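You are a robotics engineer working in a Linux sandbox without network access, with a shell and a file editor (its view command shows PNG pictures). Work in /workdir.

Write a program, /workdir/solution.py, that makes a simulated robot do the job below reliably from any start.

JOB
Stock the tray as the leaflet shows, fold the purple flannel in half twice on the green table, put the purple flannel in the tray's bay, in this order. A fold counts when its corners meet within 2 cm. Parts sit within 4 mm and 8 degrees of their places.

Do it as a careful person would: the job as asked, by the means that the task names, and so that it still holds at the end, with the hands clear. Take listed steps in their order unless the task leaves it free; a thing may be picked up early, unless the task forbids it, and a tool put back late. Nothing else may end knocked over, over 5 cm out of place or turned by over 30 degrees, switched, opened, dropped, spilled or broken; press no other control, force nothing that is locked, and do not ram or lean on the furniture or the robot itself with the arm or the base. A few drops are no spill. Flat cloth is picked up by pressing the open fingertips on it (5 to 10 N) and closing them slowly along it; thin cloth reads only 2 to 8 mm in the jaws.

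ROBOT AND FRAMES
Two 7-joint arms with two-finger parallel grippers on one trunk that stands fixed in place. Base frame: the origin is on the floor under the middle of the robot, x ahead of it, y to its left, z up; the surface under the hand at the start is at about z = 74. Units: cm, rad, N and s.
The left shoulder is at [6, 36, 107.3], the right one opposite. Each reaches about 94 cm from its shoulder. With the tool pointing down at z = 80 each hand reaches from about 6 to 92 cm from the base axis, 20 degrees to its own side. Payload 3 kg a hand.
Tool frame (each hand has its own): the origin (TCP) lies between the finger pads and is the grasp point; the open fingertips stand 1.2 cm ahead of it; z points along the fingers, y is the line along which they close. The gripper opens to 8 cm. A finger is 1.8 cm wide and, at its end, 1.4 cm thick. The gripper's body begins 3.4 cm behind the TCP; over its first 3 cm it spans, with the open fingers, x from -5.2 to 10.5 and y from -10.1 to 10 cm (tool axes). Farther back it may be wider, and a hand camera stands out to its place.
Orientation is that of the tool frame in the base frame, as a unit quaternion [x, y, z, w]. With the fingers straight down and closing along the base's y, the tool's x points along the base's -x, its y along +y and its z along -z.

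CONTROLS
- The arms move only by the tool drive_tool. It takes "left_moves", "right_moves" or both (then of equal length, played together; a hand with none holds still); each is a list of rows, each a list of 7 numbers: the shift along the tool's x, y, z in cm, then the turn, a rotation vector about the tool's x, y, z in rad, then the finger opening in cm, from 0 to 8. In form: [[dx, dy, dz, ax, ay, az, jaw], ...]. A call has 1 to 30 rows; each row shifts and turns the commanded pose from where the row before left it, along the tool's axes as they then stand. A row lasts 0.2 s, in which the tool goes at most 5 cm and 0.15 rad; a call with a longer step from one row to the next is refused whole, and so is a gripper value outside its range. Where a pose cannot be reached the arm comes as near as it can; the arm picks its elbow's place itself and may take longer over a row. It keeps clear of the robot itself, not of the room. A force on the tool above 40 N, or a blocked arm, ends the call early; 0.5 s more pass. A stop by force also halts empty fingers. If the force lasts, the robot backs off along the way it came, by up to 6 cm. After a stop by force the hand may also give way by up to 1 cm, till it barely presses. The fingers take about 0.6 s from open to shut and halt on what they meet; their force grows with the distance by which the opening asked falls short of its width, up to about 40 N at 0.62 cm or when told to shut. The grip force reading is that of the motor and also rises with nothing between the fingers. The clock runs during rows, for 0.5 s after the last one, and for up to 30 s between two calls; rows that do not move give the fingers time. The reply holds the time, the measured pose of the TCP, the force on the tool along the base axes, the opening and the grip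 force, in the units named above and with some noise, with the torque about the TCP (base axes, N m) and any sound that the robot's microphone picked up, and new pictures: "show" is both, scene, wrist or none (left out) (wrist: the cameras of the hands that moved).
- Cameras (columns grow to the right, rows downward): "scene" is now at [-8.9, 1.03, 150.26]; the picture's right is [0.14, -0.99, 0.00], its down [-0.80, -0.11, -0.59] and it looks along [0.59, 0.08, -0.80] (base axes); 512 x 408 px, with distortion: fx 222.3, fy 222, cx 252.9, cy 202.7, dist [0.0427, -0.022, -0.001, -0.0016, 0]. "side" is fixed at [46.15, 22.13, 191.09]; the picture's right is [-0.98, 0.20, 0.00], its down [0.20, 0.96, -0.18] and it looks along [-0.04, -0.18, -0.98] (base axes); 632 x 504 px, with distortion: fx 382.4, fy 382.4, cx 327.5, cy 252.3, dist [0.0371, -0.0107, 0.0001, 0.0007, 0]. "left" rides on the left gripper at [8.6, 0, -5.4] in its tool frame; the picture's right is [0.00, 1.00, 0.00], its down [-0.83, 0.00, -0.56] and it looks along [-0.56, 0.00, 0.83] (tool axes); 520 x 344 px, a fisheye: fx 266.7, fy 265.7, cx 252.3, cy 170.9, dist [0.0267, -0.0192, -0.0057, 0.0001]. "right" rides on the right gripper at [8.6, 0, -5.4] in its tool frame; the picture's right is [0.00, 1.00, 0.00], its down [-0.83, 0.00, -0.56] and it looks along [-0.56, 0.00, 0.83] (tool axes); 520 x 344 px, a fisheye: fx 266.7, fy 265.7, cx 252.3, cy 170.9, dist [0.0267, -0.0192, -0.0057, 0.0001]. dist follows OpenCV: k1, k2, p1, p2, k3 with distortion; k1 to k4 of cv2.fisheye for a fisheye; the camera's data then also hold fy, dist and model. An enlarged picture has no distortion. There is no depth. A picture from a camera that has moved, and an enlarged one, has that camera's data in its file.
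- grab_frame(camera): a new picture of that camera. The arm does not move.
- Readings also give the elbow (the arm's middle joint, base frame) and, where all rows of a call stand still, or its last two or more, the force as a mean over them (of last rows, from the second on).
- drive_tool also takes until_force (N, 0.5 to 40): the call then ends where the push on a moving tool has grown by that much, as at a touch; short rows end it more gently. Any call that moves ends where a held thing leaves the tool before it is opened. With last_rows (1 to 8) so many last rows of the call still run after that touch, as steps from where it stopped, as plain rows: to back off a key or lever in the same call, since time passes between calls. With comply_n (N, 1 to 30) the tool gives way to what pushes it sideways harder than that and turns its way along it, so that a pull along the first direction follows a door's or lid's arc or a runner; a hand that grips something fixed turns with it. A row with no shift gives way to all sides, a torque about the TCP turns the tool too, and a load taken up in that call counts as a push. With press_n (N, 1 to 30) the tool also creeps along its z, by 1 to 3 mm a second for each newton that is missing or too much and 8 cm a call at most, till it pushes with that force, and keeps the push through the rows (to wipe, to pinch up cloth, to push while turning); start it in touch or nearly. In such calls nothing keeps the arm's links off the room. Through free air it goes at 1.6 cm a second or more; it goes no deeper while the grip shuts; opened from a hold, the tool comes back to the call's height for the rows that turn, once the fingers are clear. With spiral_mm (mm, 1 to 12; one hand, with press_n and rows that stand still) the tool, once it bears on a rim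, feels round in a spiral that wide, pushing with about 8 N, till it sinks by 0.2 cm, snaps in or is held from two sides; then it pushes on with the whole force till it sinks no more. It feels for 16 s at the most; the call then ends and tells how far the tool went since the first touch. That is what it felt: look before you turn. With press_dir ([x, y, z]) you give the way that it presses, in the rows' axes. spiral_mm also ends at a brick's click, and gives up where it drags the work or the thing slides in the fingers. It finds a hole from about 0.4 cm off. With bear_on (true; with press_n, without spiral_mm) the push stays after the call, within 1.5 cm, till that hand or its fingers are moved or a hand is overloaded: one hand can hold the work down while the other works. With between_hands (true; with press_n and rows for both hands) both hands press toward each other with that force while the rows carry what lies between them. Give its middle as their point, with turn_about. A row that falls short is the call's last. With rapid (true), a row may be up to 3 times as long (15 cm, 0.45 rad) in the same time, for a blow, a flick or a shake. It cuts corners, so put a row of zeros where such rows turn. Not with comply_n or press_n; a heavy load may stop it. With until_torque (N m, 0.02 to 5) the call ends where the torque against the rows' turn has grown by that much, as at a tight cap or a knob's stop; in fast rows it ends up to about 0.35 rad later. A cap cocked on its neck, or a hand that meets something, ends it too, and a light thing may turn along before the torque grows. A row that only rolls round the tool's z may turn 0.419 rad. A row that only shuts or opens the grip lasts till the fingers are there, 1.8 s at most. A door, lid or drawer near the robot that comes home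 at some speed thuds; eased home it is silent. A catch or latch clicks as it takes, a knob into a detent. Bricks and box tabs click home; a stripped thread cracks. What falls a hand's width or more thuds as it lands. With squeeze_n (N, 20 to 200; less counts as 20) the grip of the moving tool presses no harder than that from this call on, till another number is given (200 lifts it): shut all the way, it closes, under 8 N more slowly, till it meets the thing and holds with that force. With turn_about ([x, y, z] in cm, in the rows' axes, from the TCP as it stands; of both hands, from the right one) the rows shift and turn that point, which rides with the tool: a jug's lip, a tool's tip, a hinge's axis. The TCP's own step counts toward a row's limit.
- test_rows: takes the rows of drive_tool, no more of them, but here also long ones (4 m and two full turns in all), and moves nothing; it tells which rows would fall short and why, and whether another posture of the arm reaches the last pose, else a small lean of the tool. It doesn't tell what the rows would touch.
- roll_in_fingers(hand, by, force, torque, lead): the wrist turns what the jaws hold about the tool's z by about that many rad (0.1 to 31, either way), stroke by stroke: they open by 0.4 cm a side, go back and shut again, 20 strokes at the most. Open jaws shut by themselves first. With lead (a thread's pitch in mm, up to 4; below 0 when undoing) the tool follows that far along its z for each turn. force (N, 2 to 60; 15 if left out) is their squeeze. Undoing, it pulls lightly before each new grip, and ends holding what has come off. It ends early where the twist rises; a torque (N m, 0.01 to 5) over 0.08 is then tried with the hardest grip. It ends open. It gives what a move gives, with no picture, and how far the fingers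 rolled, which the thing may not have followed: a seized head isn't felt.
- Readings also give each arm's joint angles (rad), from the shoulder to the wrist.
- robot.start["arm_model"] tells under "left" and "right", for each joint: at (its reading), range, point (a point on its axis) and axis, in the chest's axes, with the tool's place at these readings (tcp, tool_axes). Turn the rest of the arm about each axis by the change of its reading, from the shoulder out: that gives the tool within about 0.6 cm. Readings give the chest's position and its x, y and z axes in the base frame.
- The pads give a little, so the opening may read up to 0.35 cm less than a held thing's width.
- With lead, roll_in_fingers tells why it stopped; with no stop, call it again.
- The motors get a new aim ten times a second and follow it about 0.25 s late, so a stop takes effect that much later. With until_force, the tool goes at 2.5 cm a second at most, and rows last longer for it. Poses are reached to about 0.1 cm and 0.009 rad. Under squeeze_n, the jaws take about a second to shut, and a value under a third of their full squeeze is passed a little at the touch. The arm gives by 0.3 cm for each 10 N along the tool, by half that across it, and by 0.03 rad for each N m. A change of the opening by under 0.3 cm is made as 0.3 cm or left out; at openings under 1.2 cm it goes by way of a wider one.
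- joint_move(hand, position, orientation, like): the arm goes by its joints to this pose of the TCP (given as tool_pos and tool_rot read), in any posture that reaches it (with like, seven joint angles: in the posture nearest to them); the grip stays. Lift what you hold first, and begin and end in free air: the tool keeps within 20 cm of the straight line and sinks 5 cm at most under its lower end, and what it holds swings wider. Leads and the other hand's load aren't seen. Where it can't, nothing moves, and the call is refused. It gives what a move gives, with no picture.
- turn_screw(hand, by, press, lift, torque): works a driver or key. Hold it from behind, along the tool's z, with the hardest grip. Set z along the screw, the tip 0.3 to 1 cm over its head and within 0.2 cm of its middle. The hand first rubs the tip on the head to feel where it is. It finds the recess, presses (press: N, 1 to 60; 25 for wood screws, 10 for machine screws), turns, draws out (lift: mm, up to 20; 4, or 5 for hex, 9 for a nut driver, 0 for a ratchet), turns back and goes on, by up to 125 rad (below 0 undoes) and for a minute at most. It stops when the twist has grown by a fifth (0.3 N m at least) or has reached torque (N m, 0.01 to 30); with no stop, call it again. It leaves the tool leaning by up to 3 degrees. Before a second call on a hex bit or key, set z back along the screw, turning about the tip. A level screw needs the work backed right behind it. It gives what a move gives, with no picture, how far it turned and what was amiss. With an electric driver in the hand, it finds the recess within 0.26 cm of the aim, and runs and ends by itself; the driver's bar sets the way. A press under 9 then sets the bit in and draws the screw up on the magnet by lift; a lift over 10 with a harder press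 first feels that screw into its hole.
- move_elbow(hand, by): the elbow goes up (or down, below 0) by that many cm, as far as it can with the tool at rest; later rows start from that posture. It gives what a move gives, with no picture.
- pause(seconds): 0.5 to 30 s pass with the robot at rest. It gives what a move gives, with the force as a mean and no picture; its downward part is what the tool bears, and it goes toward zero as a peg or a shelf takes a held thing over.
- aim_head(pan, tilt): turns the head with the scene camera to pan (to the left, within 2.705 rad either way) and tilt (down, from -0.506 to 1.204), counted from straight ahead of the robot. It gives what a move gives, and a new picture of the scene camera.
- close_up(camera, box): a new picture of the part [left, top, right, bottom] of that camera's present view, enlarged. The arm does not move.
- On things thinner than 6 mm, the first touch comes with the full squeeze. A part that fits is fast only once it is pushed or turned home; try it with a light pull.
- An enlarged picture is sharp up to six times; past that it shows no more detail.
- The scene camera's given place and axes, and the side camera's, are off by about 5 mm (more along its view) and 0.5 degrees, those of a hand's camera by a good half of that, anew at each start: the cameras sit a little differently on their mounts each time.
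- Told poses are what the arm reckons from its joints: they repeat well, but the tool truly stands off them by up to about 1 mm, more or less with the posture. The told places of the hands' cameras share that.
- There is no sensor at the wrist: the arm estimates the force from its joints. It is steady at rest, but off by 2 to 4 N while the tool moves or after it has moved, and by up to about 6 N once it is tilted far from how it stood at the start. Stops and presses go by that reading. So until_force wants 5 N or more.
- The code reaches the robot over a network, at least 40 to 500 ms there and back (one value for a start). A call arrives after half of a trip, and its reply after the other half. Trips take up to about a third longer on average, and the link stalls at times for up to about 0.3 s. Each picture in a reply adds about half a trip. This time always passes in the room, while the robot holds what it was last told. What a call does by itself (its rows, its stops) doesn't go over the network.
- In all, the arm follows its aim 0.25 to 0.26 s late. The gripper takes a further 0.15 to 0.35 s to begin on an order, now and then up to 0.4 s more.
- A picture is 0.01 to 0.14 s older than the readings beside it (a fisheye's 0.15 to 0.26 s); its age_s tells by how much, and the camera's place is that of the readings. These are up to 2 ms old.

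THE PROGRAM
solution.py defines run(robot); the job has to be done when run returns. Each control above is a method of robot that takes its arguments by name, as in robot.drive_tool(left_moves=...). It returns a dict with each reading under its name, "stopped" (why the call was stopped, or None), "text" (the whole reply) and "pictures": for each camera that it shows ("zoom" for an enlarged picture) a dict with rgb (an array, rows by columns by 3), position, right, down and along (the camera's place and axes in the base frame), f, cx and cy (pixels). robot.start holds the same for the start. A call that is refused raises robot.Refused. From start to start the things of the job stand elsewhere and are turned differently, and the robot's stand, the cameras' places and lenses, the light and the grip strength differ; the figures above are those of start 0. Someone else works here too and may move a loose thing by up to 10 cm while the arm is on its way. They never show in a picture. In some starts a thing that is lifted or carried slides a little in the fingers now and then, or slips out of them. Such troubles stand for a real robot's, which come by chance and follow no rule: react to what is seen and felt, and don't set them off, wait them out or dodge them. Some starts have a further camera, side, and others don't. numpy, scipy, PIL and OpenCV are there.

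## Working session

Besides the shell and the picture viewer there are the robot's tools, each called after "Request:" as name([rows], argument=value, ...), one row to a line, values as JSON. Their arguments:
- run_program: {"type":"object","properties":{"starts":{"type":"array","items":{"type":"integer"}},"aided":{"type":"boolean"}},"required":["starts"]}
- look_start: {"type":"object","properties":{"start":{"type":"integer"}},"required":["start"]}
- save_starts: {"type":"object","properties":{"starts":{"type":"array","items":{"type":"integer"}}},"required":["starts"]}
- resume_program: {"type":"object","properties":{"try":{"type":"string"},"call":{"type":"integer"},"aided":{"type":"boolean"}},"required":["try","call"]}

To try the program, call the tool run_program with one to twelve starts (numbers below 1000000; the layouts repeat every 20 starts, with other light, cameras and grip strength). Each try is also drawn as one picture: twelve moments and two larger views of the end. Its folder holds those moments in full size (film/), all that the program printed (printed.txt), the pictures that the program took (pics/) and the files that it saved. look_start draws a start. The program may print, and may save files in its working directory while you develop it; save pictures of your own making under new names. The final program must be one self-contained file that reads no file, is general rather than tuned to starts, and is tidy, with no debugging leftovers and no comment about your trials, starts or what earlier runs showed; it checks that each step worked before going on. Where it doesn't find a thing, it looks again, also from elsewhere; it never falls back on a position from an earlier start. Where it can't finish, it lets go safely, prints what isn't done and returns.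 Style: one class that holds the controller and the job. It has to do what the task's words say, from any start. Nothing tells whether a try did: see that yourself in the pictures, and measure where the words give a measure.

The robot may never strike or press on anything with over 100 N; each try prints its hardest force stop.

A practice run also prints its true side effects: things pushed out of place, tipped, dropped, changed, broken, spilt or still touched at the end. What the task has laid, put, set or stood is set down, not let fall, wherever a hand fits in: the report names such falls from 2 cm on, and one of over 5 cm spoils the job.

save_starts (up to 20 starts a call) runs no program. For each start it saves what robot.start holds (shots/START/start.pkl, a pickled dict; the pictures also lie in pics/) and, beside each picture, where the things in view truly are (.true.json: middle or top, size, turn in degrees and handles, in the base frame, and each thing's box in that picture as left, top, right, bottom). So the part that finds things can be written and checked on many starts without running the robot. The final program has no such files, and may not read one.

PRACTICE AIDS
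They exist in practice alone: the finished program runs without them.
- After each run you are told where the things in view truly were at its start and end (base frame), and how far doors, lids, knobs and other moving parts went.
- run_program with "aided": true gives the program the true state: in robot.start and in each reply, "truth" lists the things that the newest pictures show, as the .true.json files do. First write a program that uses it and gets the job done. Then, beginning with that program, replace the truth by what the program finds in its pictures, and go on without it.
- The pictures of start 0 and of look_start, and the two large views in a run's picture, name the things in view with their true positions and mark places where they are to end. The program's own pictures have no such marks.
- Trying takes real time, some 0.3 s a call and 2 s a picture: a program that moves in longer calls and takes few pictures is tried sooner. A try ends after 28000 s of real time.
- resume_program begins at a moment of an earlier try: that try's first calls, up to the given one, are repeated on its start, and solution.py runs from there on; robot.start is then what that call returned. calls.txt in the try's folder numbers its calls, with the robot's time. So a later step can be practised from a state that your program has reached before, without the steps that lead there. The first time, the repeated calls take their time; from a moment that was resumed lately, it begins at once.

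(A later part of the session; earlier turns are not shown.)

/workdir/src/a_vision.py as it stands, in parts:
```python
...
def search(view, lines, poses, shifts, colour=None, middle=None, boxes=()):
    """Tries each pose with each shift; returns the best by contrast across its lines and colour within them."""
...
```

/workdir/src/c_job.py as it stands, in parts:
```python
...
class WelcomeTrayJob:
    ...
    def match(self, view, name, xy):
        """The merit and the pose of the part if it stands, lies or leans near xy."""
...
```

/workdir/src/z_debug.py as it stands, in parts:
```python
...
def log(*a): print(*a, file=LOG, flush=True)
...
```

```bash
cd /workdir; cat dv.py; grep -n "" runs/045_start195/log.txt | cut -c1-170 | sed -n 1,140p
```

```text
# view dumps: python3 dv.py run_dir 'regex' [max] -> v/a.png ; draws model lines
import sys,pickle,glob,re,cv2,numpy as np
src=open('src/a_vision.py').read()+(open('src/a2_cloth.py').read() if glob.glob('src/a2_cloth.py') else '')+open('src/b_plan.py').read();exec(src)
def load(f):
    d=pickle.load(open(f,'rb'));p=dict(d['picture']);p['rgb']=cv2.imdecode(p['rgb'],1);d['view']=make_view(p,d['mount'],d['boxes']);return d
def draw(d,z=1.5):
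    v=d['view'];im=cv2.resize(v.rgb,None,fx=z,fy=z,interpolation=cv2.INTER_CUBIC)
    if d['X'] is not None and (d['name'] in SHAPES or d['name']=='tray'):
        L=tray_lines if d['name']=='tray' else part_lines(SHAPES[d['name']])
        P=apply(d['X'],L(v,d['X'])[0]);s=in_sight(v,P)
        for q,ok in zip(project(v,P),s): cv2.circle(im,tuple(int(t) for t in (q+.5)*z),1,(255,0,0) if ok else (0,0,255),-1)
    return im
if __name__=='__main__':
    run=sys.argv[1];L=open(run+'/log.txt','rb').read();out=[]
    for f in sorted(glob.glob(run+'/d*.pkl')):
        n=pickle.load(open(f,'rb'))['line'];line=L[:n].decode().splitlines()[-1]
        if re.search(sys.argv[2],line+' '+f[-8:]):
            print(f[-8:],line[:100]);im=draw(load(f),1.2);cv2.putText(im,f[-8:-4],(5,20),0,.6,(255,255,0),2);out.append(im)
            if len(out)>=(int(sys.argv[3]) if len(sys.argv)>3 else 4): break
    while len(out)%2: out.append(out[0]*0)
    cv2.imwrite('v/a.png',np.vstack([np.hstack(out[i:i+2]) for i in range(0,len(out),2)])[...,::-1])
1:  tray support 0.94
2:calibrate left [ 0.5   0.07  0.33 -0.01 -0.32  0.  ] 0.96 E[0.08 0.17 0.  ] y0 t0/0
3:calibrate scene [ 0.34 -0.01  0.84  0.07  0.    0.25] 1.00 E[0.08 0.17 0.  ] y0 t0/0
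4:table 29.5 -88.86854111804621 61.5 [ 29.48 -88.83]
5:  tray support 0.93
6:survey pink 0.85 E[-0.03  0.05  0.  ] y-36 t0/0
7:survey green 0.86 E[-0.02 -0.    0.  ] y157 t0/0
8:survey black 0.87 E[0.18 0.09 0.  ] y-9 t0/0
9:survey dish 0.88 E[0.21 0.14 0.  ] y0 t0/0
10:survey yellow 0.87 E[-0.09 -0.05  0.  ] y-104 t0/0
11:survey soap 0.69 E[0.08 0.22 0.  ] y0 t0/0
12:survey tumbler 0.87 E[0.1  0.08 0.  ] y0 t0/0
13:yellow t 40.4
14:  plan cost 1.9 pitch 0 yaw -18 place yaw -30
15:  sight yellow 0.81 E[0.05 0.09 0.  ] y-1 t0/0
16:  plan cost 2.0 pitch 0 yaw -37 place yaw 40
17:  sight yellow 0.84 E[0.05 0.05 0.  ] y0 t0/0
18:  held 0.72 0.81 dev [-0.    0.02 -0.12][0. 0. 2.] E[0.05 0.09 0.07] y-1 t0/0
19:  label turn -1 doubt 2 E[0.1  0.05 0.  ] y-1 t0/0
20:  grip 2.62 38.9
21:  held 0.67 0.81 dev [-0.02  0.06 -0.19][ 0. -0.  2.] E[-0.01  0.04  0.18] y-2 t1/1
22:  tray 0.98 E[0.13 0.19 0.  ] y0 t0/0
23:  down (0, 0) above 0.15 [-0.4, 1.0, 1.4]
24:  tray 0.99 E[0.11 0.17 0.  ] y0 t0/0
25:  sight yellow 0.82 E[0.02 0.12 0.  ] y1 t0/0
26:  check [-0.04 -0.07  0.  ] turn 4.3 doubt 3
27:black t 82.0
28:  plan cost 1.7 pitch 0 yaw -86 place yaw -30
29:  sight black 0.77 E[0.1  0.02 0.  ] y-44 t0/0
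30:  MOVED tumbler 0.89 E[0.09 0.01 0.  ] y0 t0/0
31:  plan cost 2.7 pitch 0 yaw 45 spot [55.52  5.02 74.6 ] tilt 0
32:  sight black 0.82 E[0.1  0.01 0.  ] y13 t0/0
33:  plan cost 6.8 pitch 0 yaw -128 place yaw 30
34:  sight black 0.84 E[ 0.08 -0.04  0.  ] y12 t0/0
35:  held 0.12 0.00 dev [ 0. -0.  0.][ 0. -0. -0.] E[ 0.15 -0.    0.  ] y12 t0/0
36:pink t 110.2
37:  plan cost 1.7 pitch 0 yaw 12 place yaw 40
38:  sight pink 0.78 E[-0.01  0.08  0.  ] y-26 t0/0
39:  plan cost 2.0 pitch 0 yaw 159 place yaw -30
40:  sight pink 0.81 E[-0.03  0.06  0.  ] y3 t0/0
41:  plan cost 1.8 pitch 0 yaw -102 place yaw 40
42:  sight pink 0.80 E[0.05 0.06 0.  ] y1 t0/0
43:  held 0.69 0.74 dev [-0.    0.11 -0.12][-0.  0.  2.] E[0.07 0.03 0.14] y-1 t0/0
44:  label turn -1 doubt 2 E[ 0.04 -0.08  0.  ] y-0 t0/0
45:  grip 2.62 39.3
46:  held 0.63 0.85 dev [-0.01  0.08 -0.2 ][ 0. -1.  1.] E[-0.09  0.01  0.21] y-1 t0/0
47:  tray 0.99 E[0.11 0.16 0.  ] y0 t0/0
48:  down (0, 0) above 0.22 [0.5, 0.5, 1.1]
49:  tray 1.00 E[0.07 0.14 0.  ] y0 t0/0
50:  sight pink 0.80 E[-0.02  0.06  0.  ] y2 t0/0
51:  check [-0.05 -0.12  0.  ] turn 4.1 doubt 2
52:green t 156.0
53:  plan cost 1.6 pitch 0 yaw -26 place yaw -30
54:  sight green 0.79 E[0.06 0.05 0.  ] y1 t0/0
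55:  plan cost 1.7 pitch 0 yaw -17 place yaw -40
56:  sight green 0.79 E[0.04 0.06 0.  ] y0 t0/0
57:  held 0.74 0.77 dev [ 0.06  0.01 -0.18][ 0.  0. -1.] E[0.05 0.09 0.13] y1 t0/0
58:  label turn 1 doubt 2 E[0.14 0.06 0.  ] y1 t0/0
59:  grip 2.6 39.0
60:  held 0.67 0.80 dev [-0.03  0.06 -0.12][0. 1. 1.] E[0.06 0.04 0.04] y0 t1/0
61:  tray 0.95 E[0.12 0.11 0.  ] y0 t0/0
62:  down (0, 0) above 0.10 [0.7, 0.0, 0.4]
63:  tray 0.95 E[0.09 0.12 0.  ] y0 t0/0
64:  sight green 0.83 E[0.09 0.04 0.  ] y0 t0/0
65:  check [ 0.07 -0.    0.  ] turn 0.3 doubt 3
66:black t 186.1
67:  plan cost 6.8 pitch 0 yaw -129 place yaw 30
68:  sight black 0.83 E[ 0.07 -0.04  0.  ] y13 t0/0
69:  held 0.13 0.00 dev [-0.  0.  0.][ 0. -0. -0.] E[ 0.11 -0.07 -0.04] y12 t0/0
70:black t 199.3
71:  tray 1.00 E[0.06 0.15 0.  ] y0 t0/0
72:  plan cost 6.8 pitch 0 yaw -128 place yaw 30
73:  sight black 0.81 E[ 0.07 -0.04  0.  ] y13 t0/0
74:  held 0.11 0.00 dev [-0. -0. -0.][-0. -0.  0.] E[-0.03 -0.07 -0.04] y13 t0/0
75:black t 217.2
76:  tray 1.00 E[0.05 0.18 0.  ] y0 t0/0
77:  plan cost 6.8 pitch 0 yaw -128 place yaw 30
78:  sight black 0.81 E[ 0.09 -0.01  0.  ] y13 t0/0
79:  held 0.08 0.00 dev [-0.  0.  0.][ 0. -0.  0.] E[ 0.08  0.03 -0.03] y13 t0/0
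80:  grip 2.62 38.9
81:  held 0.65 0.68 dev [-0.19  0.07  0.01][-0. -2.  3.] E[ 0.06  0.15 -0.02] y10 t2/0
82:  tray 1.00 E[0.12 0.18 0.  ] y0 t0/0
83:  down (0, 0) above -0.00 [1.2, 0.4, 1.1]
84:  tray 1.00 E[0.11 0.16 0.  ] y0 t0/0
85:  sight black 0.80 E[0.1  0.11 0.  ] y3 t0/0
86:  check [0.08 0.04 0.  ] turn -6.5 doubt 4
87:tumbler t 252.0
88:  plan cost 2.4 pitch 0 yaw -60 place yaw 0
89:  sight tumbler 0.81 E[0.11 0.   0.  ] y0 t0/0
90:  held 0.87 0.78 dev [ 0.04  0.03 -0.09][ 0. -0. -3.] E[0.12 0.02 0.05] y0 t0/0
91:  grip 5.19 39.4
92:  held 0.70 0.82 dev [ 0.01  0.1  -0.08][ 0. -0. -1.] E[0.11 0.1  0.01] y0 t0/0
93:  tray 0.97 E[0.08 0.15 0.  ] y0 t0/0
94:  down (0, 0) above 0.02 [-1.3, -0.2, 0.6]
95:  tray 0.86 E[0.07 0.11 0.  ] y-0 t0/0
96:  sight tumbler 0.93 E[ 0.15 -0.    0.  ] y0 t0/0
97:  check [ 0.08 -0.01  0.  ] turn 0.0 doubt 0
98:dish t 280.7
99:  plan cost 5.9 pitch -24 yaw -170 place yaw -90
100:  sight dish 0.97 E[-0.01  0.08  0.  ] y-0 t0/0
101:  held 0.70 0.80 dev [-0.18  0.07  0.08][ 0.  1. -0.] E[-0.11  0.03 -0.22] y-0 t1/0
102:  grip 0.2 38.7
103:  held 0.80 0.90 dev [-0.04  0.03 -0.05][ 0.  0. -0.] E[0.04 0.07 0.04] y1 t0/1
104:  tray 0.94 E[0.16 0.18 0.  ] y0 t0/0
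105:  down (0, 0) above -0.00 [1.3, 1.0, 0.8]
106:  tray 1.00 E[0.11 0.17 0.  ] y0 t0/0
107:  sight dish 0.96 E[0.1 0.1 0. ] y-0 t0/0
108:  check [-0.01  0.02  0.  ] turn -0.2 doubt 0
109:soap t 311.4
110:  plan cost 3.4 pitch 0 yaw -121 place yaw 0
111:  sight soap 0.68 E[-0.31 -0.52  0.  ] y-0 t0/0
112:  held 0.72 0.82 dev [0.25 0.05 0.05][-0.  2. -0.] E[-0.11 -0.21 -0.14] y-0 t2/0
113:  grip 3.5 38.8
114:  held 0.81 0.84 dev [0.33 0.07 0.02][-0.  1. -0.] E[ 0.27  0.13 -0.13] y-0 t10/10
115:  tray 0.93 E[0.1  0.22 0.  ] y0 t0/0
116:  down (0, 0) above 0.04 [0.3, 0.1, 0.2]
117:  tray 0.91 E[0.12 0.21 0.  ] y0 t0/0
118:  sight soap 0.81 E[-0.62  0.13  1.7 ] y-0 t0/0
119:  check [-0.59 -0.27  1.7 ] turn 0.2 doubt 0
120:soap t 341.3
121:  plan cost 4.5 pitch 0 yaw 1 place yaw 0
122:  sight soap 0.93 E[0.03 0.05 0.  ] y-0 t0/0
123:  no plan
124:  sight soap 0.85 E[-0.14  0.07  1.7 ] y-1 t0/0
125:  plan cost 4.5 pitch 0 yaw 0 place yaw 0
126:  sight soap 0.93 E[0.03 0.05 0.  ] y-0 t0/0
127:  no plan
128:  sight soap 0.86 E[-0.02 -0.05  0.  ] y-1 t0/0
129:  no plan
130:  sight soap 0.68 E[-0.02  0.05  0.  ] y0 t0/0
131:  no plan
132:  sight soap 0.83 E[-0.02  0.1   0.  ] y0 t0/0
133:soap t 374.6
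134:  tray 0.97 E[0.06 0.17 0.  ] y0 t0/0
135:  no plan
136:  sight soap 0.65 E[0.04 0.02 0.  ] y-0 t0/0
137:  no plan
138:  sight soap 0.85 E[-0.01 -0.08  0.  ] y-0 t0/0
139:  no plan
140:  sight soap 0.68 E[-0.01  0.02  0.  ] y0 t0/0
```

```bash
cd /workdir; python3 dv.py runs/045_start195 'sight soap' 6; grep -n "FINAL" runs/045_start195/log.txt | head -8; grep -n "" runs/045_start195/log.txt | sed -n 140,175p | cut -c1-150; sed -n '/^def fit_soap_in_dish/,/^def /p' src/a_vision.py; sed -n '/^def fit_part/,/^def match_part/p' src/a_vision.py
```

```text
d051.pkl   sight soap 0.68 E[-0.31 -0.52  0.  ] y-0 t0/0
d056.pkl   sight soap 0.81 E[-0.62  0.13  1.7 ] y-0 t0/0
d057.pkl   sight soap 0.93 E[0.03 0.05 0.  ] y-0 t0/0
d058.pkl   sight soap 0.85 E[-0.14  0.07  1.7 ] y-1 t0/0
d059.pkl   sight soap 0.93 E[0.03 0.05 0.  ] y-0 t0/0
d060.pkl   sight soap 0.86 E[-0.02 -0.05  0.  ] y-1 t0/0
212:FINAL yellow [-0.1 -0.1  0. ] yaw 3.0 tilt 0
213:FINAL black [0.1 0.  0. ] yaw -9.0 tilt 0
214:FINAL pink [-0.1 -0.2  0. ] yaw 2.0 tilt 0
215:FINAL green [ 0.1 -0.1  0. ] yaw 0.0 tilt 0
216:FINAL tumbler [0.  0.1 0. ] yaw 11.0 tilt 0
217:FINAL dish [0.1  0.08 0.  ] yaw 0.0 tilt 0
218:FINAL soap [ 0.2  -0.32 -0.  ] yaw 180.0 tilt 0
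307:FINAL yellow [-0.1 -0.1  0. ] yaw 3.0 tilt 0
140:  sight soap 0.68 E[-0.01  0.02  0.  ] y0 t0/0
141:  no plan
142:  sight soap 0.85 E[ 0.04 -0.08  0.  ] y0 t0/0
143:soap t 401.9
144:  tray 0.99 E[0.07 0.15 0.  ] y0 t0/0
145:  no plan
146:  sight soap 0.66 E[-0.01  0.05  0.  ] y0 t0/0
147:  no plan
148:  sight soap 0.83 E[-0.01 -0.1   0.  ] y0 t0/0
149:soap t 412.8
150:  tray 0.99 E[0.05 0.16 0.  ] y0 t0/0
151:  no plan
152:  sight soap 0.68 E[-0.03  0.06  0.  ] y-0 t0/0
153:  no plan
154:  sight soap 0.83 E[ 0.02 -0.09  0.  ] y0 t0/0
155:  no plan
156:  sight soap 0.90 E[-0.59  0.16  1.7 ] y0 t0/0
157:  plan cost 4.4 pitch 0 yaw 0 place yaw 0
158:  sight soap 0.87 E[0.02 0.16 0.  ] y-1 t0/0
159:  no plan
160:  sight soap 0.83 E[0.02 0.01 0.  ] y-0 t0/0
161:soap t 446.4
162:  tray 0.97 E[0.08 0.16 0.  ] y0 t0/0
163:  no plan
164:  sight soap 0.68 E[-0.    0.16  0.  ] y-0 t0/0
165:  no plan
166:  sight soap 0.82 E[0.05 0.06 0.  ] y0 t0/0
167:  no plan
168:  sight soap 0.75 E[ 0.23 -0.07  0.3 ] y-6 t0/0
169:  no plan
170:  sight soap 0.91 E[ 0.05 -0.14  0.  ] y-0 t0/0
171:soap t 474.2
172:  tray 0.98 E[0.07 0.15 0.  ] y0 t0/0
173:  no plan
174:  sight soap 0.68 E[0.04 0.06 0.  ] y-0 t0/0
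175:  no plan
def fit_soap_in_dish(view, seat, boxes=()):
    """Like fit_part for the soap near its seat. Its colour tells its place, as the dish's rim has edges close by."""
    points, shifts = part_lines(SOAP)(view, seat)[0], level_shifts(0.8, 0.05)
    outward = 0.16 * at(unit(points[:, :2] ** 5 / np.array(SOAP.half) ** 6), 0)
    inside, outside = (sample(view.colours['soap'], project(view, apply(seat, points + way * outward) + shifts[:, None]))
                       for way in (-1, 1))
    start = pose(shifts[((inside - outside) @ in_sight(view, apply(seat, points), boxes)).argmax()]) @ seat
    merit, X = fit_part(view, 'soap', start, boxes)
    return merit, pose(start[:3, 3] - X[:3, 3]) @ X


def match_part(view, name, xy, z, fallen=False, boxes=()):
def fit_part(view, name, X, boxes=()):
    """The merit, from 0 to 1, and the fitted pose of a part that rests at about X."""
    shape = SHAPES[name]
    X, support = fit_flat([view], part_lines(shape), X, (5, 4, 3, 2), (0.4, 0.4, 4), boxes)
    merit = search(view, part_lines(shape), [X], level_shifts(0.1, 0.1), name, shape.middle, boxes)[0]
    return (merit + support) / 2, X


def fit_soap_in_dish(view, seat, boxes=()):
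    """Like fit_part for the soap near its seat. Its colour tells its place, as the dish's rim has edges close by."""
    points, shifts = part_lines(SOAP)(view, seat)[0], level_shifts(0.8, 0.05)
    outward = 0.16 * at(unit(points[:, :2] ** 5 / np.array(SOAP.half) ** 6), 0)
    inside, outside = (sample(view.colours['soap'], project(view, apply(seat, points + way * outward) + shifts[:, None]))
                       for way in (-1, 1))
    start = pose(shifts[((inside - outside) @ in_sight(view, apply(seat, points), boxes)).argmax()]) @ seat
    merit, X = fit_part(view, 'soap', start, boxes)
    return merit, pose(start[:3, 3] - X[:3, 3]) @ X


def match_part(view, name, xy, z, fallen=False, boxes=()):
```

View /workdir/v/a.png

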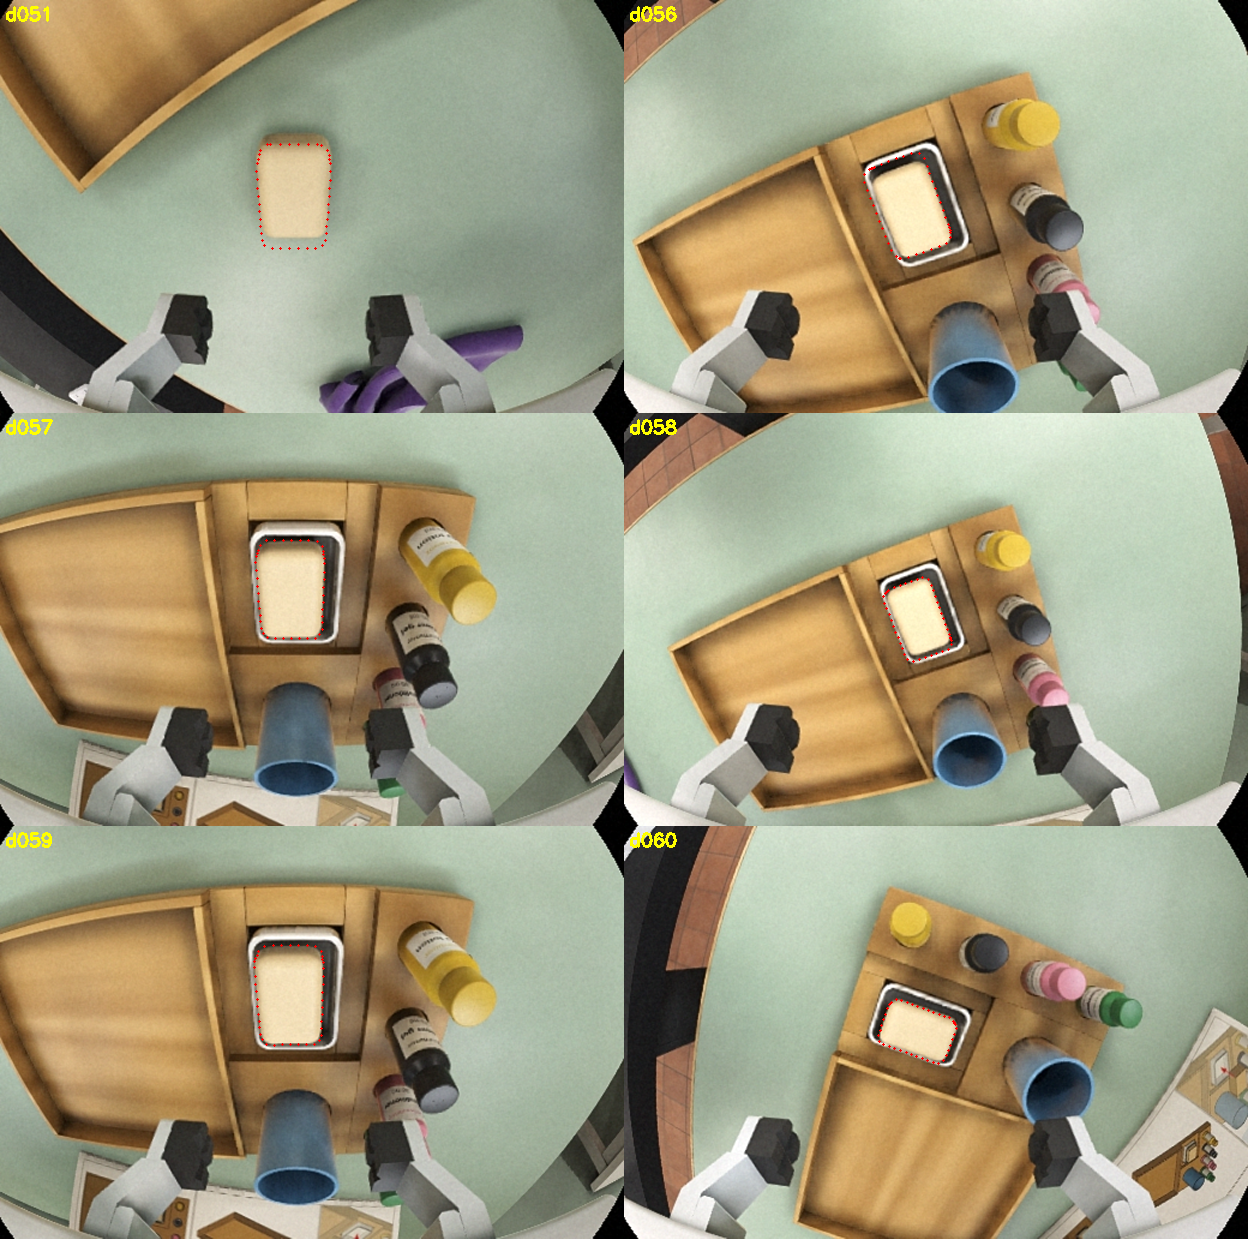

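```bash
cd /workdir; cat > t60.py <<'E'
import glob,re,numpy as np
R=[]
for run in sorted(glob.glob('runs/03[0-9]_*')+glob.glob('runs/04[0-9]_*')):
    try: L=open(run+'/log.txt').read().splitlines()
    except: continue
    fin={};cur=None;last={}
    for i,l in enumerate(L):
        m=re.match(r'(\w+) t \d',l)
        if m: cur=m.group(1)
        m=re.search(r'check \[.*\] turn (\S+) doubt (\d+)',l)
        if m and cur in('yellow','black','pink','green') and 'sight '+cur in L[i-1] and int(m.group(2))>0: last[cur]=(float(m.group(1)),int(m.group(2)))
        m=re.match(r'FINAL (\w+) .* yaw (\S+) tilt',l)
        if m and m.group(1) not in fin: fin[m.group(1)]=float(m.group(2))
    for k in last:
        if k in fin: R.append((*last[k],(fin[k]+180)%360-180,run,k))
A=np.array([r[:3] for r in R]);print(len(A))
for lo,hi in((0,3),(4,5),(6,9),(10,14),(15,99)):
    s=(A[:,1]>=lo)&(A[:,1]<=hi)
    if s.any(): print(lo,hi,s.sum(),'err sd %.1f max %.1f'%((A[s,0]-A[s,2]).std(),abs(A[s,0]-A[s,2]).max()),'|turn|>5:',(abs(A[s,0])>5).sum(),'>6:',(abs(A[s,0])>6).sum(),'true sd %.1f'%A[s,2].std())
for r in R:
    if abs(r[2])>4.5 or abs(r[0])>5.5: print(r)
E
python3 t60.py; grep -n "" runs/045_start199/log.txt | sed -n '/green t/,+60p' | cut -c1-160 | head -90
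```

```text
319
0 3 199 err sd 1.8 max 6.3 |turn|>5: 6 >6: 1 true sd 1.7
4 5 108 err sd 2.8 max 6.3 |turn|>5: 14 >6: 4 true sd 1.8
6 9 4 err sd 4.9 max 6.8 |turn|>5: 3 >6: 0 true sd 0.4
15 99 7 err sd 19.5 max 34.3 |turn|>5: 7 >6: 7 true sd 14.1
(5.6, 4, 2.0, 'runs/030_start82', 'yellow')
(-5.6, 4, -2.0, 'runs/030_start83', 'black')
(5.8, 4, 2.0, 'runs/030_start85', 'yellow')
(28.7, 18, 39.0, 'runs/035_start88', 'black')
(-25.0, 24, -1.0, 'runs/040_start131', 'black')
(-7.6, 4, -3.0, 'runs/041_start129', 'yellow')
(7.3, 4, 2.0, 'runs/041_start138', 'yellow')
(-5.8, 6, 1.0, 'runs/041_start138', 'black')
(6.5, 3, 2.0, 'runs/042_start147', 'yellow')
(-23.2, 21, -3.0, 'runs/042_start149', 'pink')
(-27.5, 24, -2.0, 'runs/042_start151', 'black')
(35.3, 31, 1.0, 'runs/043_start157', 'black')
(6.3, 4, 0.0, 'runs/045_start186', 'green')
(-5.6, 4, -1.0, 'runs/045_start189', 'yellow')
(-13.7, 18, 0.0, 'runs/045_start189', 'pink')
(-25.1, 23, -2.0, 'runs/045_start191', 'black')
(5.8, 6, 1.0, 'runs/045_start193', 'black')
(-6.5, 4, -9.0, 'runs/045_start195', 'black')
(5.7, 3, 1.0, 'runs/045_start198', 'yellow')
(-0.4, 180, -90.0, 'runs/045_start199', 'green')
55:green t 126.0
56:  plan cost 1.9 pitch 0 yaw 24 place yaw 30
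57:  sight green 0.81 E[ 0.02 -0.06  0.  ] y33 t0/0
58:  plan cost 1.1 pitch 0 yaw 35 spot [60.57 14.93 74.6 ] tilt 0
59:  sight green 0.82 E[ 0.   -0.03  0.  ] y38 t0/0
60:  held 0.87 0.80 dev [-0.11  0.04  0.13][ 0. -0. -1.] E[ 0.07  0.12 -0.16] y39 t1/0
61:  grip 2.62 30.7
62:  STOP stopped in row 11 (left hand): the held thing left the tool; the commanded pose is now the measured one
63:  LOST 0.0
64:  sight green 0.65 E[ 0.11 -2.62  2.7 ] y90 t0/90
65:  check [17.25 19.74  0.  ] turn -0.4 doubt 180
66:green t 143.2
67:  plan cost 1.9 pitch 0 yaw -30 place yaw -30
68:  sight green 0.62 E[0.01 0.04 0.03] y175 t90/90
69:  no plan
70:  sight green 0.75 E[0.13 1.03 0.03] y0 t90/90
71:  no plan
72:  sight green 0.86 E[ 0.06 -0.07  0.03] y0 t90/90
73:  no plan
74:  sight green 0.76 E[ 0.01 -0.03  0.03] y178 t90/90
75:  no plan
76:  sight green 0.87 E[ 0.01 -0.04  0.03] y-180 t90/90
77:green t 175.3
78:  tray 1.00 E[0.02 0.06 0.  ] y1 t0/0
79:  no plan
80:  sight green 0.75 E[ 0.09 -0.03  0.03] y180 t90/90
81:  no plan
82:  sight green 0.85 E[ 0.06 -0.06  0.03] y180 t90/90
83:  no plan
84:  sight green 0.74 E[ 0.02 -0.04  0.03] y179 t90/90
85:  no plan
86:  sight green 0.83 E[ 0.03 -0.05  0.03] y180 t90/90
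87:green t 203.6
88:  tray 1.00 E[0.   0.07 0.  ] y0 t0/0
89:  no plan
90:  sight green 0.75 E[ 0.01 -0.03  0.03] y178 t90/90
91:  no plan
92:  sight green 0.86 E[ 0.04 -0.04  0.03] y180 t90/90
93:green t 213.6
94:  tray 1.00 E[0.03 0.06 0.  ] y0 t0/0
95:  no plan
96:  sight green 0.76 E[-0.02 -0.04  0.03] y178 t90/90
97:  no plan
98:  sight green 0.80 E[ 0.01 -0.1   0.03] y180 t90/90
99:  slide [ 0.6 -1.7] down -0.15 [-2.1, 1.6, 6.1]
100:  STOP stopped in row 8 (left hand): the force on the tool passed its limit at 40 N (the readings are from after the 
101:  no plan
102:  sight green 0.75 E[-0.18 -0.05  0.03] y180 t90/90
103:  no plan
104:  sight green 0.74 E[-0.32 -0.06  0.03] y180 t90/90
105:green t 247.3
106:  tray 1.00 E[0.02 0.06 0.  ] y0 t0/0
107:  no plan
108:  sight green 0.78 E[-0.2  -0.02  0.03] y179 t90/90
109:  no plan
110:  sight green 0.75 E[-0.16 -0.07  0.03] y3 t90/90
111:  no plan
112:  sight green 0.77 E[-0.22 -0.04  0.03] y-1 t90/90
113:  no plan
114:  sight green 0.77 E[-0.14 -0.04  0.03] y3 t90/90
115:green t 277.8
126:green t 311.0
127:  tray 1.00 E[0.02 0.03 0.  ] y1 t0/0
128:  no plan
129:  sight green 0.81 E[-0.15 -0.09  0.03] y-176 t90/90
130:  no plan
131:  sight green 0.73 E[-0.25 -0.07  0.03] y-175 t90/90
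132:green t 321.5
133:  tray 1.00 E[0.02 0.05 0.  ] y0 t0/0
134:  no plan
135:  sight green 0.81 E[-0.13 -0.04  0.03] y-176 t90/90
136:  no plan
137:  sight green 0.85 E[-0.03  0.01  0.17] y116 t84/90
138:  slide [ 1.03 -1.47] down 0.44 [0.1, 0.5, 5.9]
139:  no plan
140:  sight green 0.87 E[-0.02  0.03 -0.07] y-179 t90/90
141:  no plan
142:  sight green 0.84 E[-0.06  0.01 -0.07] y1 t90/90
143:tumbler t 351.7
144:  plan cost 1.6 pitch 0 yaw -45 place yaw -15
145:  sight tumbler 0.81 E[ 0.01 -0.04  0.  ] y0 t0/0
146:  held 0.83 0.65 dev [0.01 0.06 0.01][0. 0. 2.] E[-0.01  0.05 -0.02] y0 t0/0
147:  grip 5.28 30.8
148:  held 0.73 0.87 dev [ 0.02  0.01 -0.11][ 0. -1.  1.] E[0.03 0.01 0.12] y0 t1/1
149:  tray 0.93 E[0.06 0.03 0.  ] y0 t0/0
150:  down (0, 0) above 0.12 [-0.2, -1.1, 0.8]
151:  tray 0.92 E[ 0.07 -0.    0.  ] y0 t0/0
152:  sight tumbler 0.93 E[ 0.05 -0.02  0.  ] y0 t0/0
153:  check [0.03 0.04 0.  ] turn 0.0 doubt 0
154:dish t 374.4
```

```bash
cd /workdir; python3 dv.py runs/045_start199 'sight green' 6; sed -n '/^def hand_boxes/,/^def /p' src/a_vision.py; grep -n -E "^(TRAY_BLOCKS|BAY|WALL|DECK|FLOOR|HOLES|TRAY_SKIN|BOTTLE|TABLE)" -A2 src/a_vision.py | head -50
```

```text
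d022.pkl   sight green 0.81 E[ 0.02 -0.06  0.  ] y33 t0/0
d023.pkl   sight green 0.82 E[ 0.   -0.03  0.  ] y38 t0/0
d025.pkl   sight green 0.65 E[ 0.11 -2.62  2.7 ] y90 t0/90
d026.pkl   sight green 0.62 E[0.01 0.04 0.03] y175 t90/90
d027.pkl   sight green 0.75 E[0.13 1.03 0.03] y0 t90/90
d028.pkl   sight green 0.86 E[ 0.06 -0.07  0.03] y0 t90/90
def hand_boxes(X, gap):
    """Boxes around the fingers, then the palm, then the rest of a hand at X."""
    boxes = []
    for wide, thick, near, far in ((0.95, 1.5, -0.6, 1.2), (1.05, 2.1, -1.8, -0.6), (1.1, 2.7, -3.4, -1.8)):
        boxes.append((X, (-wide, gap / 2, near), (wide, gap / 2 + thick, far)))
        boxes.append((X, (-wide, -gap / 2 - thick, near), (wide, -gap / 2, far)))
    return boxes + [(X, (-3.2, -10.2, -12), (3.2, 10.2, -3.4)), (X, (-5.2, -5, -22), (5.2, 5, -3.4)),
                    (X, (0, -5, -12), (10.5, 5, -3.4))]


# ---------------------------------------------------------------- pictures

def log_colour(rgb):
15:TABLE = 74.0
16-UP = np.array([0.0, 0.0, 1.0])
17-
--
147:BOTTLE = make_shape([[disc(1.25, 0), disc(1.32, 0.1), disc(1.32, 6), disc(1, 6.7)], [disc(1, 6.7), disc(1, 8)]],
148-                    [disc(1, 8)], (1.33, 1.33), 8)
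149-TUMBLER = make_shape([[disc(2.45, 0), disc(2.7, 8)]], [disc(2.7, 8), disc(2.44, 8)], (2.7, 2.7), 8)
--
154:BOTTLES = ('yellow', 'black', 'pink', 'green')
155-SHAPES = {**dict.fromkeys(BOTTLES, BOTTLE), 'tumbler': TUMBLER, 'dish': DISH, 'soap': SOAP}
156-LABEL_ARC, LABEL_RADIUS, LABEL_LOW, LABEL_HIGH = 75, 1.35, 2.5, 5.5
--
159:FLOOR, DECK, WALL = 0.6, 2.2, 2.8
160:HOLES = [(x, 15.1) for x in (-8.1, -2.7, 2.7, 8.1)]
161-TUMBLER_HOLE, RECESS, BAY = (5.2, 8.1), (-5.0, 8.12), (0.0, -7.15)
162-TRAY_EDGES = joined(
--
170:TRAY_BLOCKS = (((-11, 12.4, 0), (11, 18, DECK)), ((0, 3, 0), (11, 12.4, DECK)), ((-11, 3, 0), (0, 12.4, 1.4)))
171:TRAY_SKIN = np.vstack([trace(at([(-11, 3.4), (-11, -18), (11, -18), (11, 3.4)], WALL), 90)[0],
172-                       at(grid(span(11, 1), np.arange(13, 18.5)), DECK).reshape(-1, 3),
173-                       at(grid(np.arange(12), np.arange(4, 13)), DECK).reshape(-1, 3),
--
201:TABLE_COLOUR = np.array([-0.09, -0.17, 5.05])
202-
203-
```

View /workdir/v/a.png

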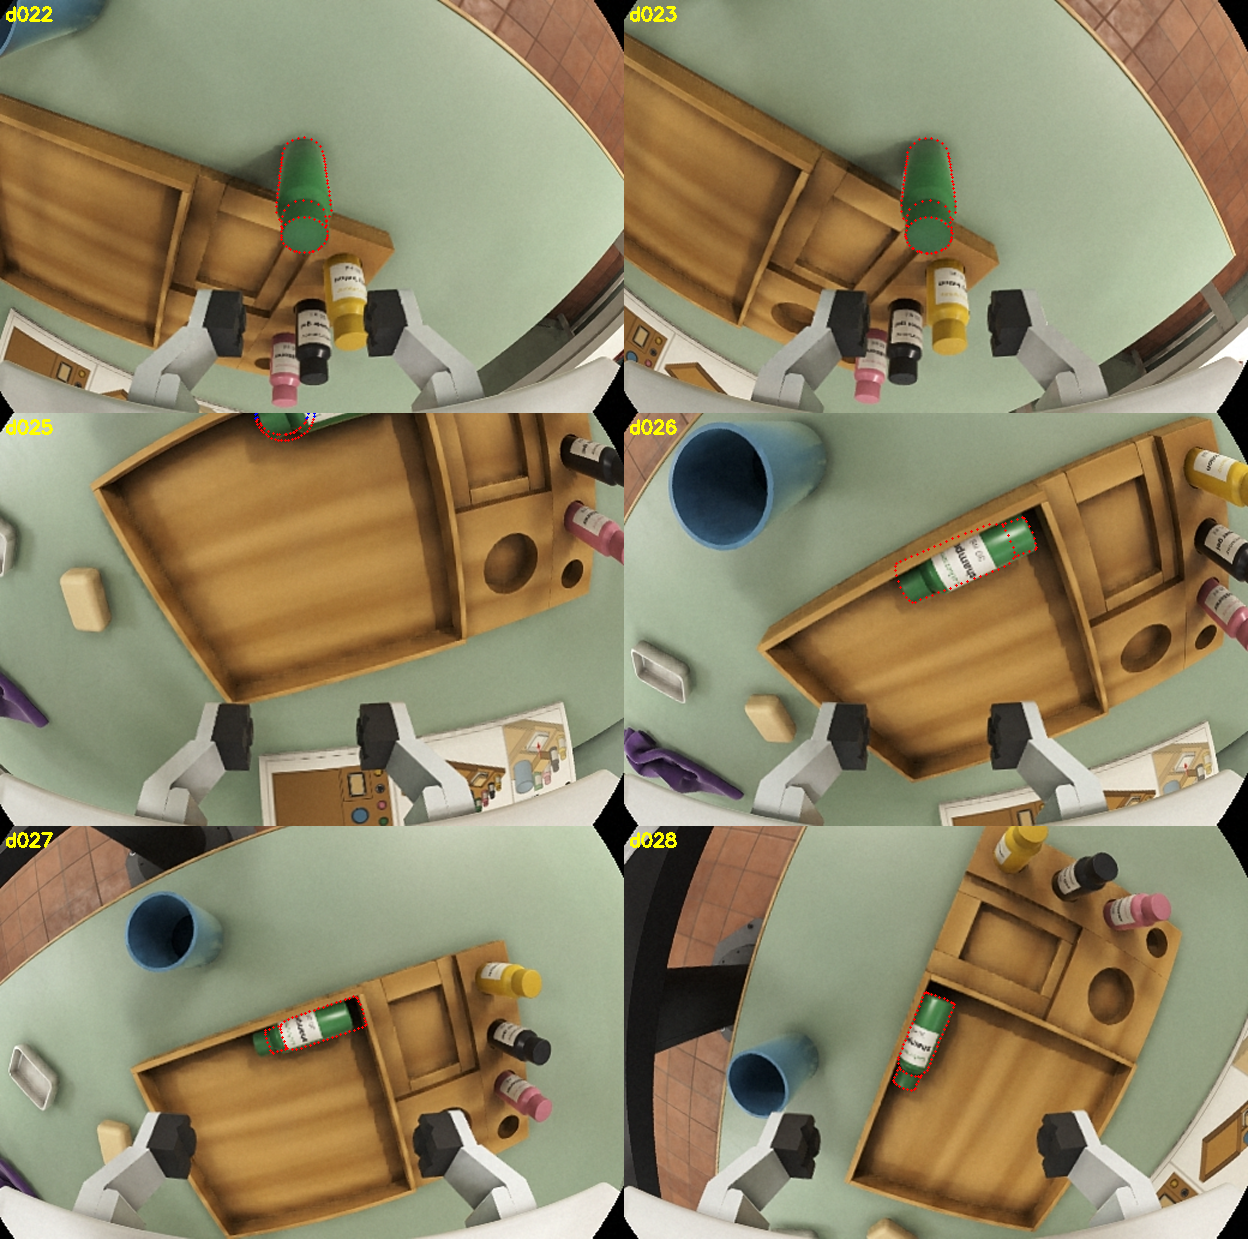

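```bash
cd /workdir; for r in runs/045_*; do echo == $r; grep -E "GAP|@|est |STROKE|crease|pinch 4|STOP" $r/log.txt | sed -n '/GAP/,$p' | sed -E 's/open .*GAP/GAP/' | cut -c1-150 | tail -14; done
```

```text
== runs/045_start186
  see GAP 1.46
  see GAP 1.53
  see GAP 1.48
    crease 0.46529303288891777
    pinch 4 1.41 4.0 z2.08
  @shut   G1.50 [7.1,-43.3,0.3] [[-1.4,0.3,0.6],[-0.2,-0.6,1.2],[-0.2,0.2,2.8]]
  @down   G1.50 [7.4,-14.9,0.9] [[-1.5,0.0,0.7],[-0.6,-0.2,1.4],[-0.5,0.6,2.8]]
  see GAP 1.50
  @mid    G1.50 [7.4,-14.9,0.9] [[-1.5,0.0,0.7],[-0.6,-0.2,1.4],[-0.4,0.6,2.8]]
    est (array([  7.29, -14.41]), array([ 0.04, -0.95]))
== runs/045_start187
  see GAP 0.95
  see GAP 1.36
  see GAP 1.52
    crease -0.3530025725663052
    pinch 4 1.5 6.6 z2.06
  @shut   G1.25 [6.9,-44.1,0.4] [[0.3,0.1,0.4],[0.1,-0.0,2.2],[0.6,1.1,2.3]]
  @down   G1.63 [6.2,-15.4,1.0] [[0.7,0.4,0.3],[0.2,-0.0,1.8],[1.1,1.2,2.0]]
  see GAP 1.56
  @mid    G1.56 [6.2,-15.4,1.0] [[0.7,0.4,0.3],[0.3,-0.1,1.8],[1.1,1.1,2.0]]
    est (array([  7.35, -14.27]), array([ 0.08, -1.3 ]))
== runs/045_start188
  see GAP 1.28
  see GAP 1.56
  see GAP 1.70
    crease -0.018566472134176126
    pinch 4 1.34 4.4 z2.18
  @shut   G1.70 [6.6,-44.4,0.3] [[-0.6,0.4,0.7],[-1.1,-0.4,1.0],[0.1,0.8,1.7]]
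  @down   G1.63 [6.0,-15.3,0.9] [[-0.5,0.2,0.6],[-0.9,-0.4,1.1],[0.3,0.7,1.6]]
  see GAP 2.05
  @mid    G2.05 [6.0,-15.3,0.9] [[-0.5,0.2,0.6],[-0.9,-0.4,1.1],[0.6,1.0,1.6]]
    est (array([  6.64, -14.23]), array([ 0.1 , -1.35]))
  STROKE [0.1, -1.2]
  @mid    G1.75 [6.0,-15.3,0.9] [[-0.5,0.1,0.7],[-0.9,-0.5,1.1],[0.6,0.4,1.7]]
    est (array([  6.65, -14.91]), array([ 0.05, -0.75]))
== runs/045_start189
  see GAP 1.50
  see GAP 1.02
  see GAP 1.00
    crease 0.33305307039988624
    pinch 4 1.5 4.1 z2.22
  @shut   G0.92 [6.5,-42.9,0.3] [[-0.6,-0.7,0.5],[0.2,-0.8,1.5],[-0.5,-0.5,2.8]]
  @down   G1.22 [5.9,-15.0,0.9] [[-0.5,-0.5,0.6],[0.6,-0.8,1.4],[0.5,0.2,2.8]]
  see GAP 1.22
  @mid    G1.22 [5.9,-15.0,0.9] [[-0.4,-0.5,0.6],[0.7,-0.8,1.4],[0.6,0.2,2.8]]
    est (array([  6.82, -14.84]), array([-0.  , -0.95]))
== runs/045_start190
  see GAP 0.99
  STOP stopped in row 4 (right hand): the force on the tool passed its limit at 40 N (the readings are from after the
  see GAP 1.43
  see GAP 1.63
    crease 0.30481093690819927
    pinch 4 1.6 5.7 z2.22
  @shut   G1.63 [6.1,-43.3,0.3] [[0.9,-0.1,0.3],[0.4,-1.3,2.4],[0.1,0.3,2.1]]
  @down   G2.06 [5.7,-13.6,0.9] [[1.3,-0.0,0.0],[1.3,-1.6,2.2],[1.1,-0.1,2.1]]
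  see GAP 2.14
  @mid    G2.14 [5.7,-13.6,0.9] [[1.4,-0.0,0.0],[1.3,-1.7,2.1],[1.2,-0.1,2.1]]
    est (array([  6.86, -13.83]), array([ 1.15, -1.46]))
  STROKE [1.1, -1.3]
  @mid    G3.33 [5.8,-13.6,0.9] [[1.5,-0.2,0.0],[2.2,-2.5,1.4],[2.1,-0.9,1.6]]
    est (array([  7.68, -14.77]), array([ 0.2 , -1.44]))
== runs/045_start191
  see GAP 1.03
  see GAP 1.52
  see GAP 1.61
    crease 0.19273940326659322
    pinch 4 1.46 5.7 z2.15
  @shut   G1.57 [7.1,-43.4,0.3] [[0.0,0.0,0.6],[-0.7,-1.0,1.9],[0.0,0.4,2.4]]
  @down   G1.86 [6.5,-14.7,1.0] [[0.3,0.3,0.5],[-0.4,-1.0,1.8],[0.7,0.5,2.3]]
  see GAP 1.78
  @mid    G1.78 [6.5,-14.7,1.0] [[0.3,0.3,0.5],[-0.4,-0.9,1.8],[0.7,0.5,2.2]]
    est (array([  7.36, -14.32]), array([-0.41, -1.54]))
  STROKE [-0.4, -1.4]
  @mid    G1.79 [6.5,-14.8,1.0] [[0.3,0.3,0.5],[-0.5,-1.3,1.6],[0.3,-0.4,2.4]]
    est (array([  6.94, -15.4 ]), array([ 0.05, -0.9 ]))
== runs/045_start192
  see GAP 1.30
  see GAP 0.92
  see GAP 0.78
    crease -0.2965061635242946
    pinch 4 1.46 3.7 z2.18
  @shut   G0.72 [6.0,-44.5,0.3] [[-0.6,-0.4,0.1],[-0.1,-0.6,0.9],[-0.5,-0.2,1.8]]
  @down   G0.71 [6.9,-15.2,0.9] [[-0.5,-0.4,0.4],[-0.1,-0.2,1.0],[-0.6,0.3,1.9]]
  see GAP 0.70
  @mid    G0.70 [6.9,-15.2,0.9] [[-0.5,-0.4,0.4],[-0.1,-0.2,1.0],[-0.5,0.3,1.9]]
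    est (array([  6.44, -14.87]), array([ 0.01, -0.8 ]))
== runs/045_start193
  see GAP 0.67
  see GAP 1.00
  see GAP 1.30
    crease 0.12487358115761099
    pinch 4 1.35 6.3 z2.07
  @shut   G1.22 [5.4,-44.8,0.3] [[0.3,0.1,1.1],[0.4,-0.3,2.0],[0.6,0.9,2.1]]
  @down   G1.10 [6.2,-15.3,0.9] [[0.3,-0.2,1.0],[0.2,-0.6,1.8],[0.1,0.5,2.0]]
  see GAP 1.20
  @mid    G1.20 [6.2,-15.3,0.9] [[0.3,-0.2,1.0],[0.2,-0.6,1.8],[0.2,0.6,2.0]]
    est (array([  6.33, -14.59]), array([-0. , -1.4]))
  STROKE [0.0, -1.3]
  @mid    G0.81 [6.2,-15.4,0.9] [[0.3,-0.1,1.0],[0.2,-0.6,1.8],[0.3,0.2,2.2]]
    est (array([  6.41, -15.2 ]), array([ 0.  , -0.85]))
== runs/045_start195
== runs/045_start197
  see GAP 1.64
  see GAP 1.27
  see GAP 1.35
    crease 0.030798724695707713
    pinch 4 1.54 4.9 z2.12
  @shut   G1.42 [6.4,-43.0,0.3] [[0.5,-1.0,0.0],[1.1,-0.9,1.5],[-0.0,-0.1,2.6]]
  @down   G1.68 [5.7,-14.4,0.9] [[0.9,-0.7,0.1],[1.6,-0.5,1.3],[0.7,0.5,2.5]]
  see GAP 1.68
  @mid    G1.68 [5.7,-14.3,0.9] [[0.9,-0.7,0.1],[1.6,-0.5,1.3],[0.8,0.5,2.5]]
    est (array([  6.59, -13.99]), array([ 0.06, -1.15]))
== runs/045_start198
  see GAP 2.12
  see GAP 1.55
  see GAP 1.61
    crease 0.14708728989989914
    pinch 4 1.38 6.6 z2.14
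  @shut   G1.50 [7.0,-43.4,0.3] [[-1.5,-0.1,0.9],[-1.1,-0.2,1.4],[-0.4,-0.1,2.6]]
  @down   G1.77 [6.7,-13.9,0.9] [[-1.0,-0.5,0.6],[0.0,0.2,0.6],[0.7,-0.0,1.6]]
  see GAP 1.87
  @mid    G1.87 [6.7,-13.8,0.9] [[-1.0,-0.5,0.6],[0.0,0.2,0.6],[0.8,-0.0,1.5]]
    est (array([  7.1 , -13.94]), array([ 0.02, -0.35]))
== runs/045_start199
  see GAP 0.71
  see GAP 1.53
  see GAP 1.70
    crease -0.06451111882978013
    pinch 4 1.4 4.4 z2.18
  @shut   G1.70 [4.8,-44.5,0.3] [[0.9,-0.2,0.3],[0.7,-1.2,0.5],[0.7,0.5,1.9]]
  @down   G2.08 [4.6,-15.8,1.2] [[1.3,0.8,0.1],[1.3,-0.5,0.0],[1.7,1.2,1.5]]
  see GAP 2.08
  @mid    G2.08 [4.6,-15.8,1.2] [[1.3,0.7,0.1],[1.3,-0.5,0.0],[1.7,1.2,1.5]]
    est (array([  6.2 , -14.68]), array([ 0.04, -1.85]))
  STROKE [0.0, -1.8]
  @mid    G1.84 [4.5,-15.9,1.1] [[1.6,0.5,0.0],[1.3,-1.3,-0.1],[1.8,-0.2,1.6]]
    est (array([  6.24, -16.19]), array([-0.06, -1.2 ]))
```

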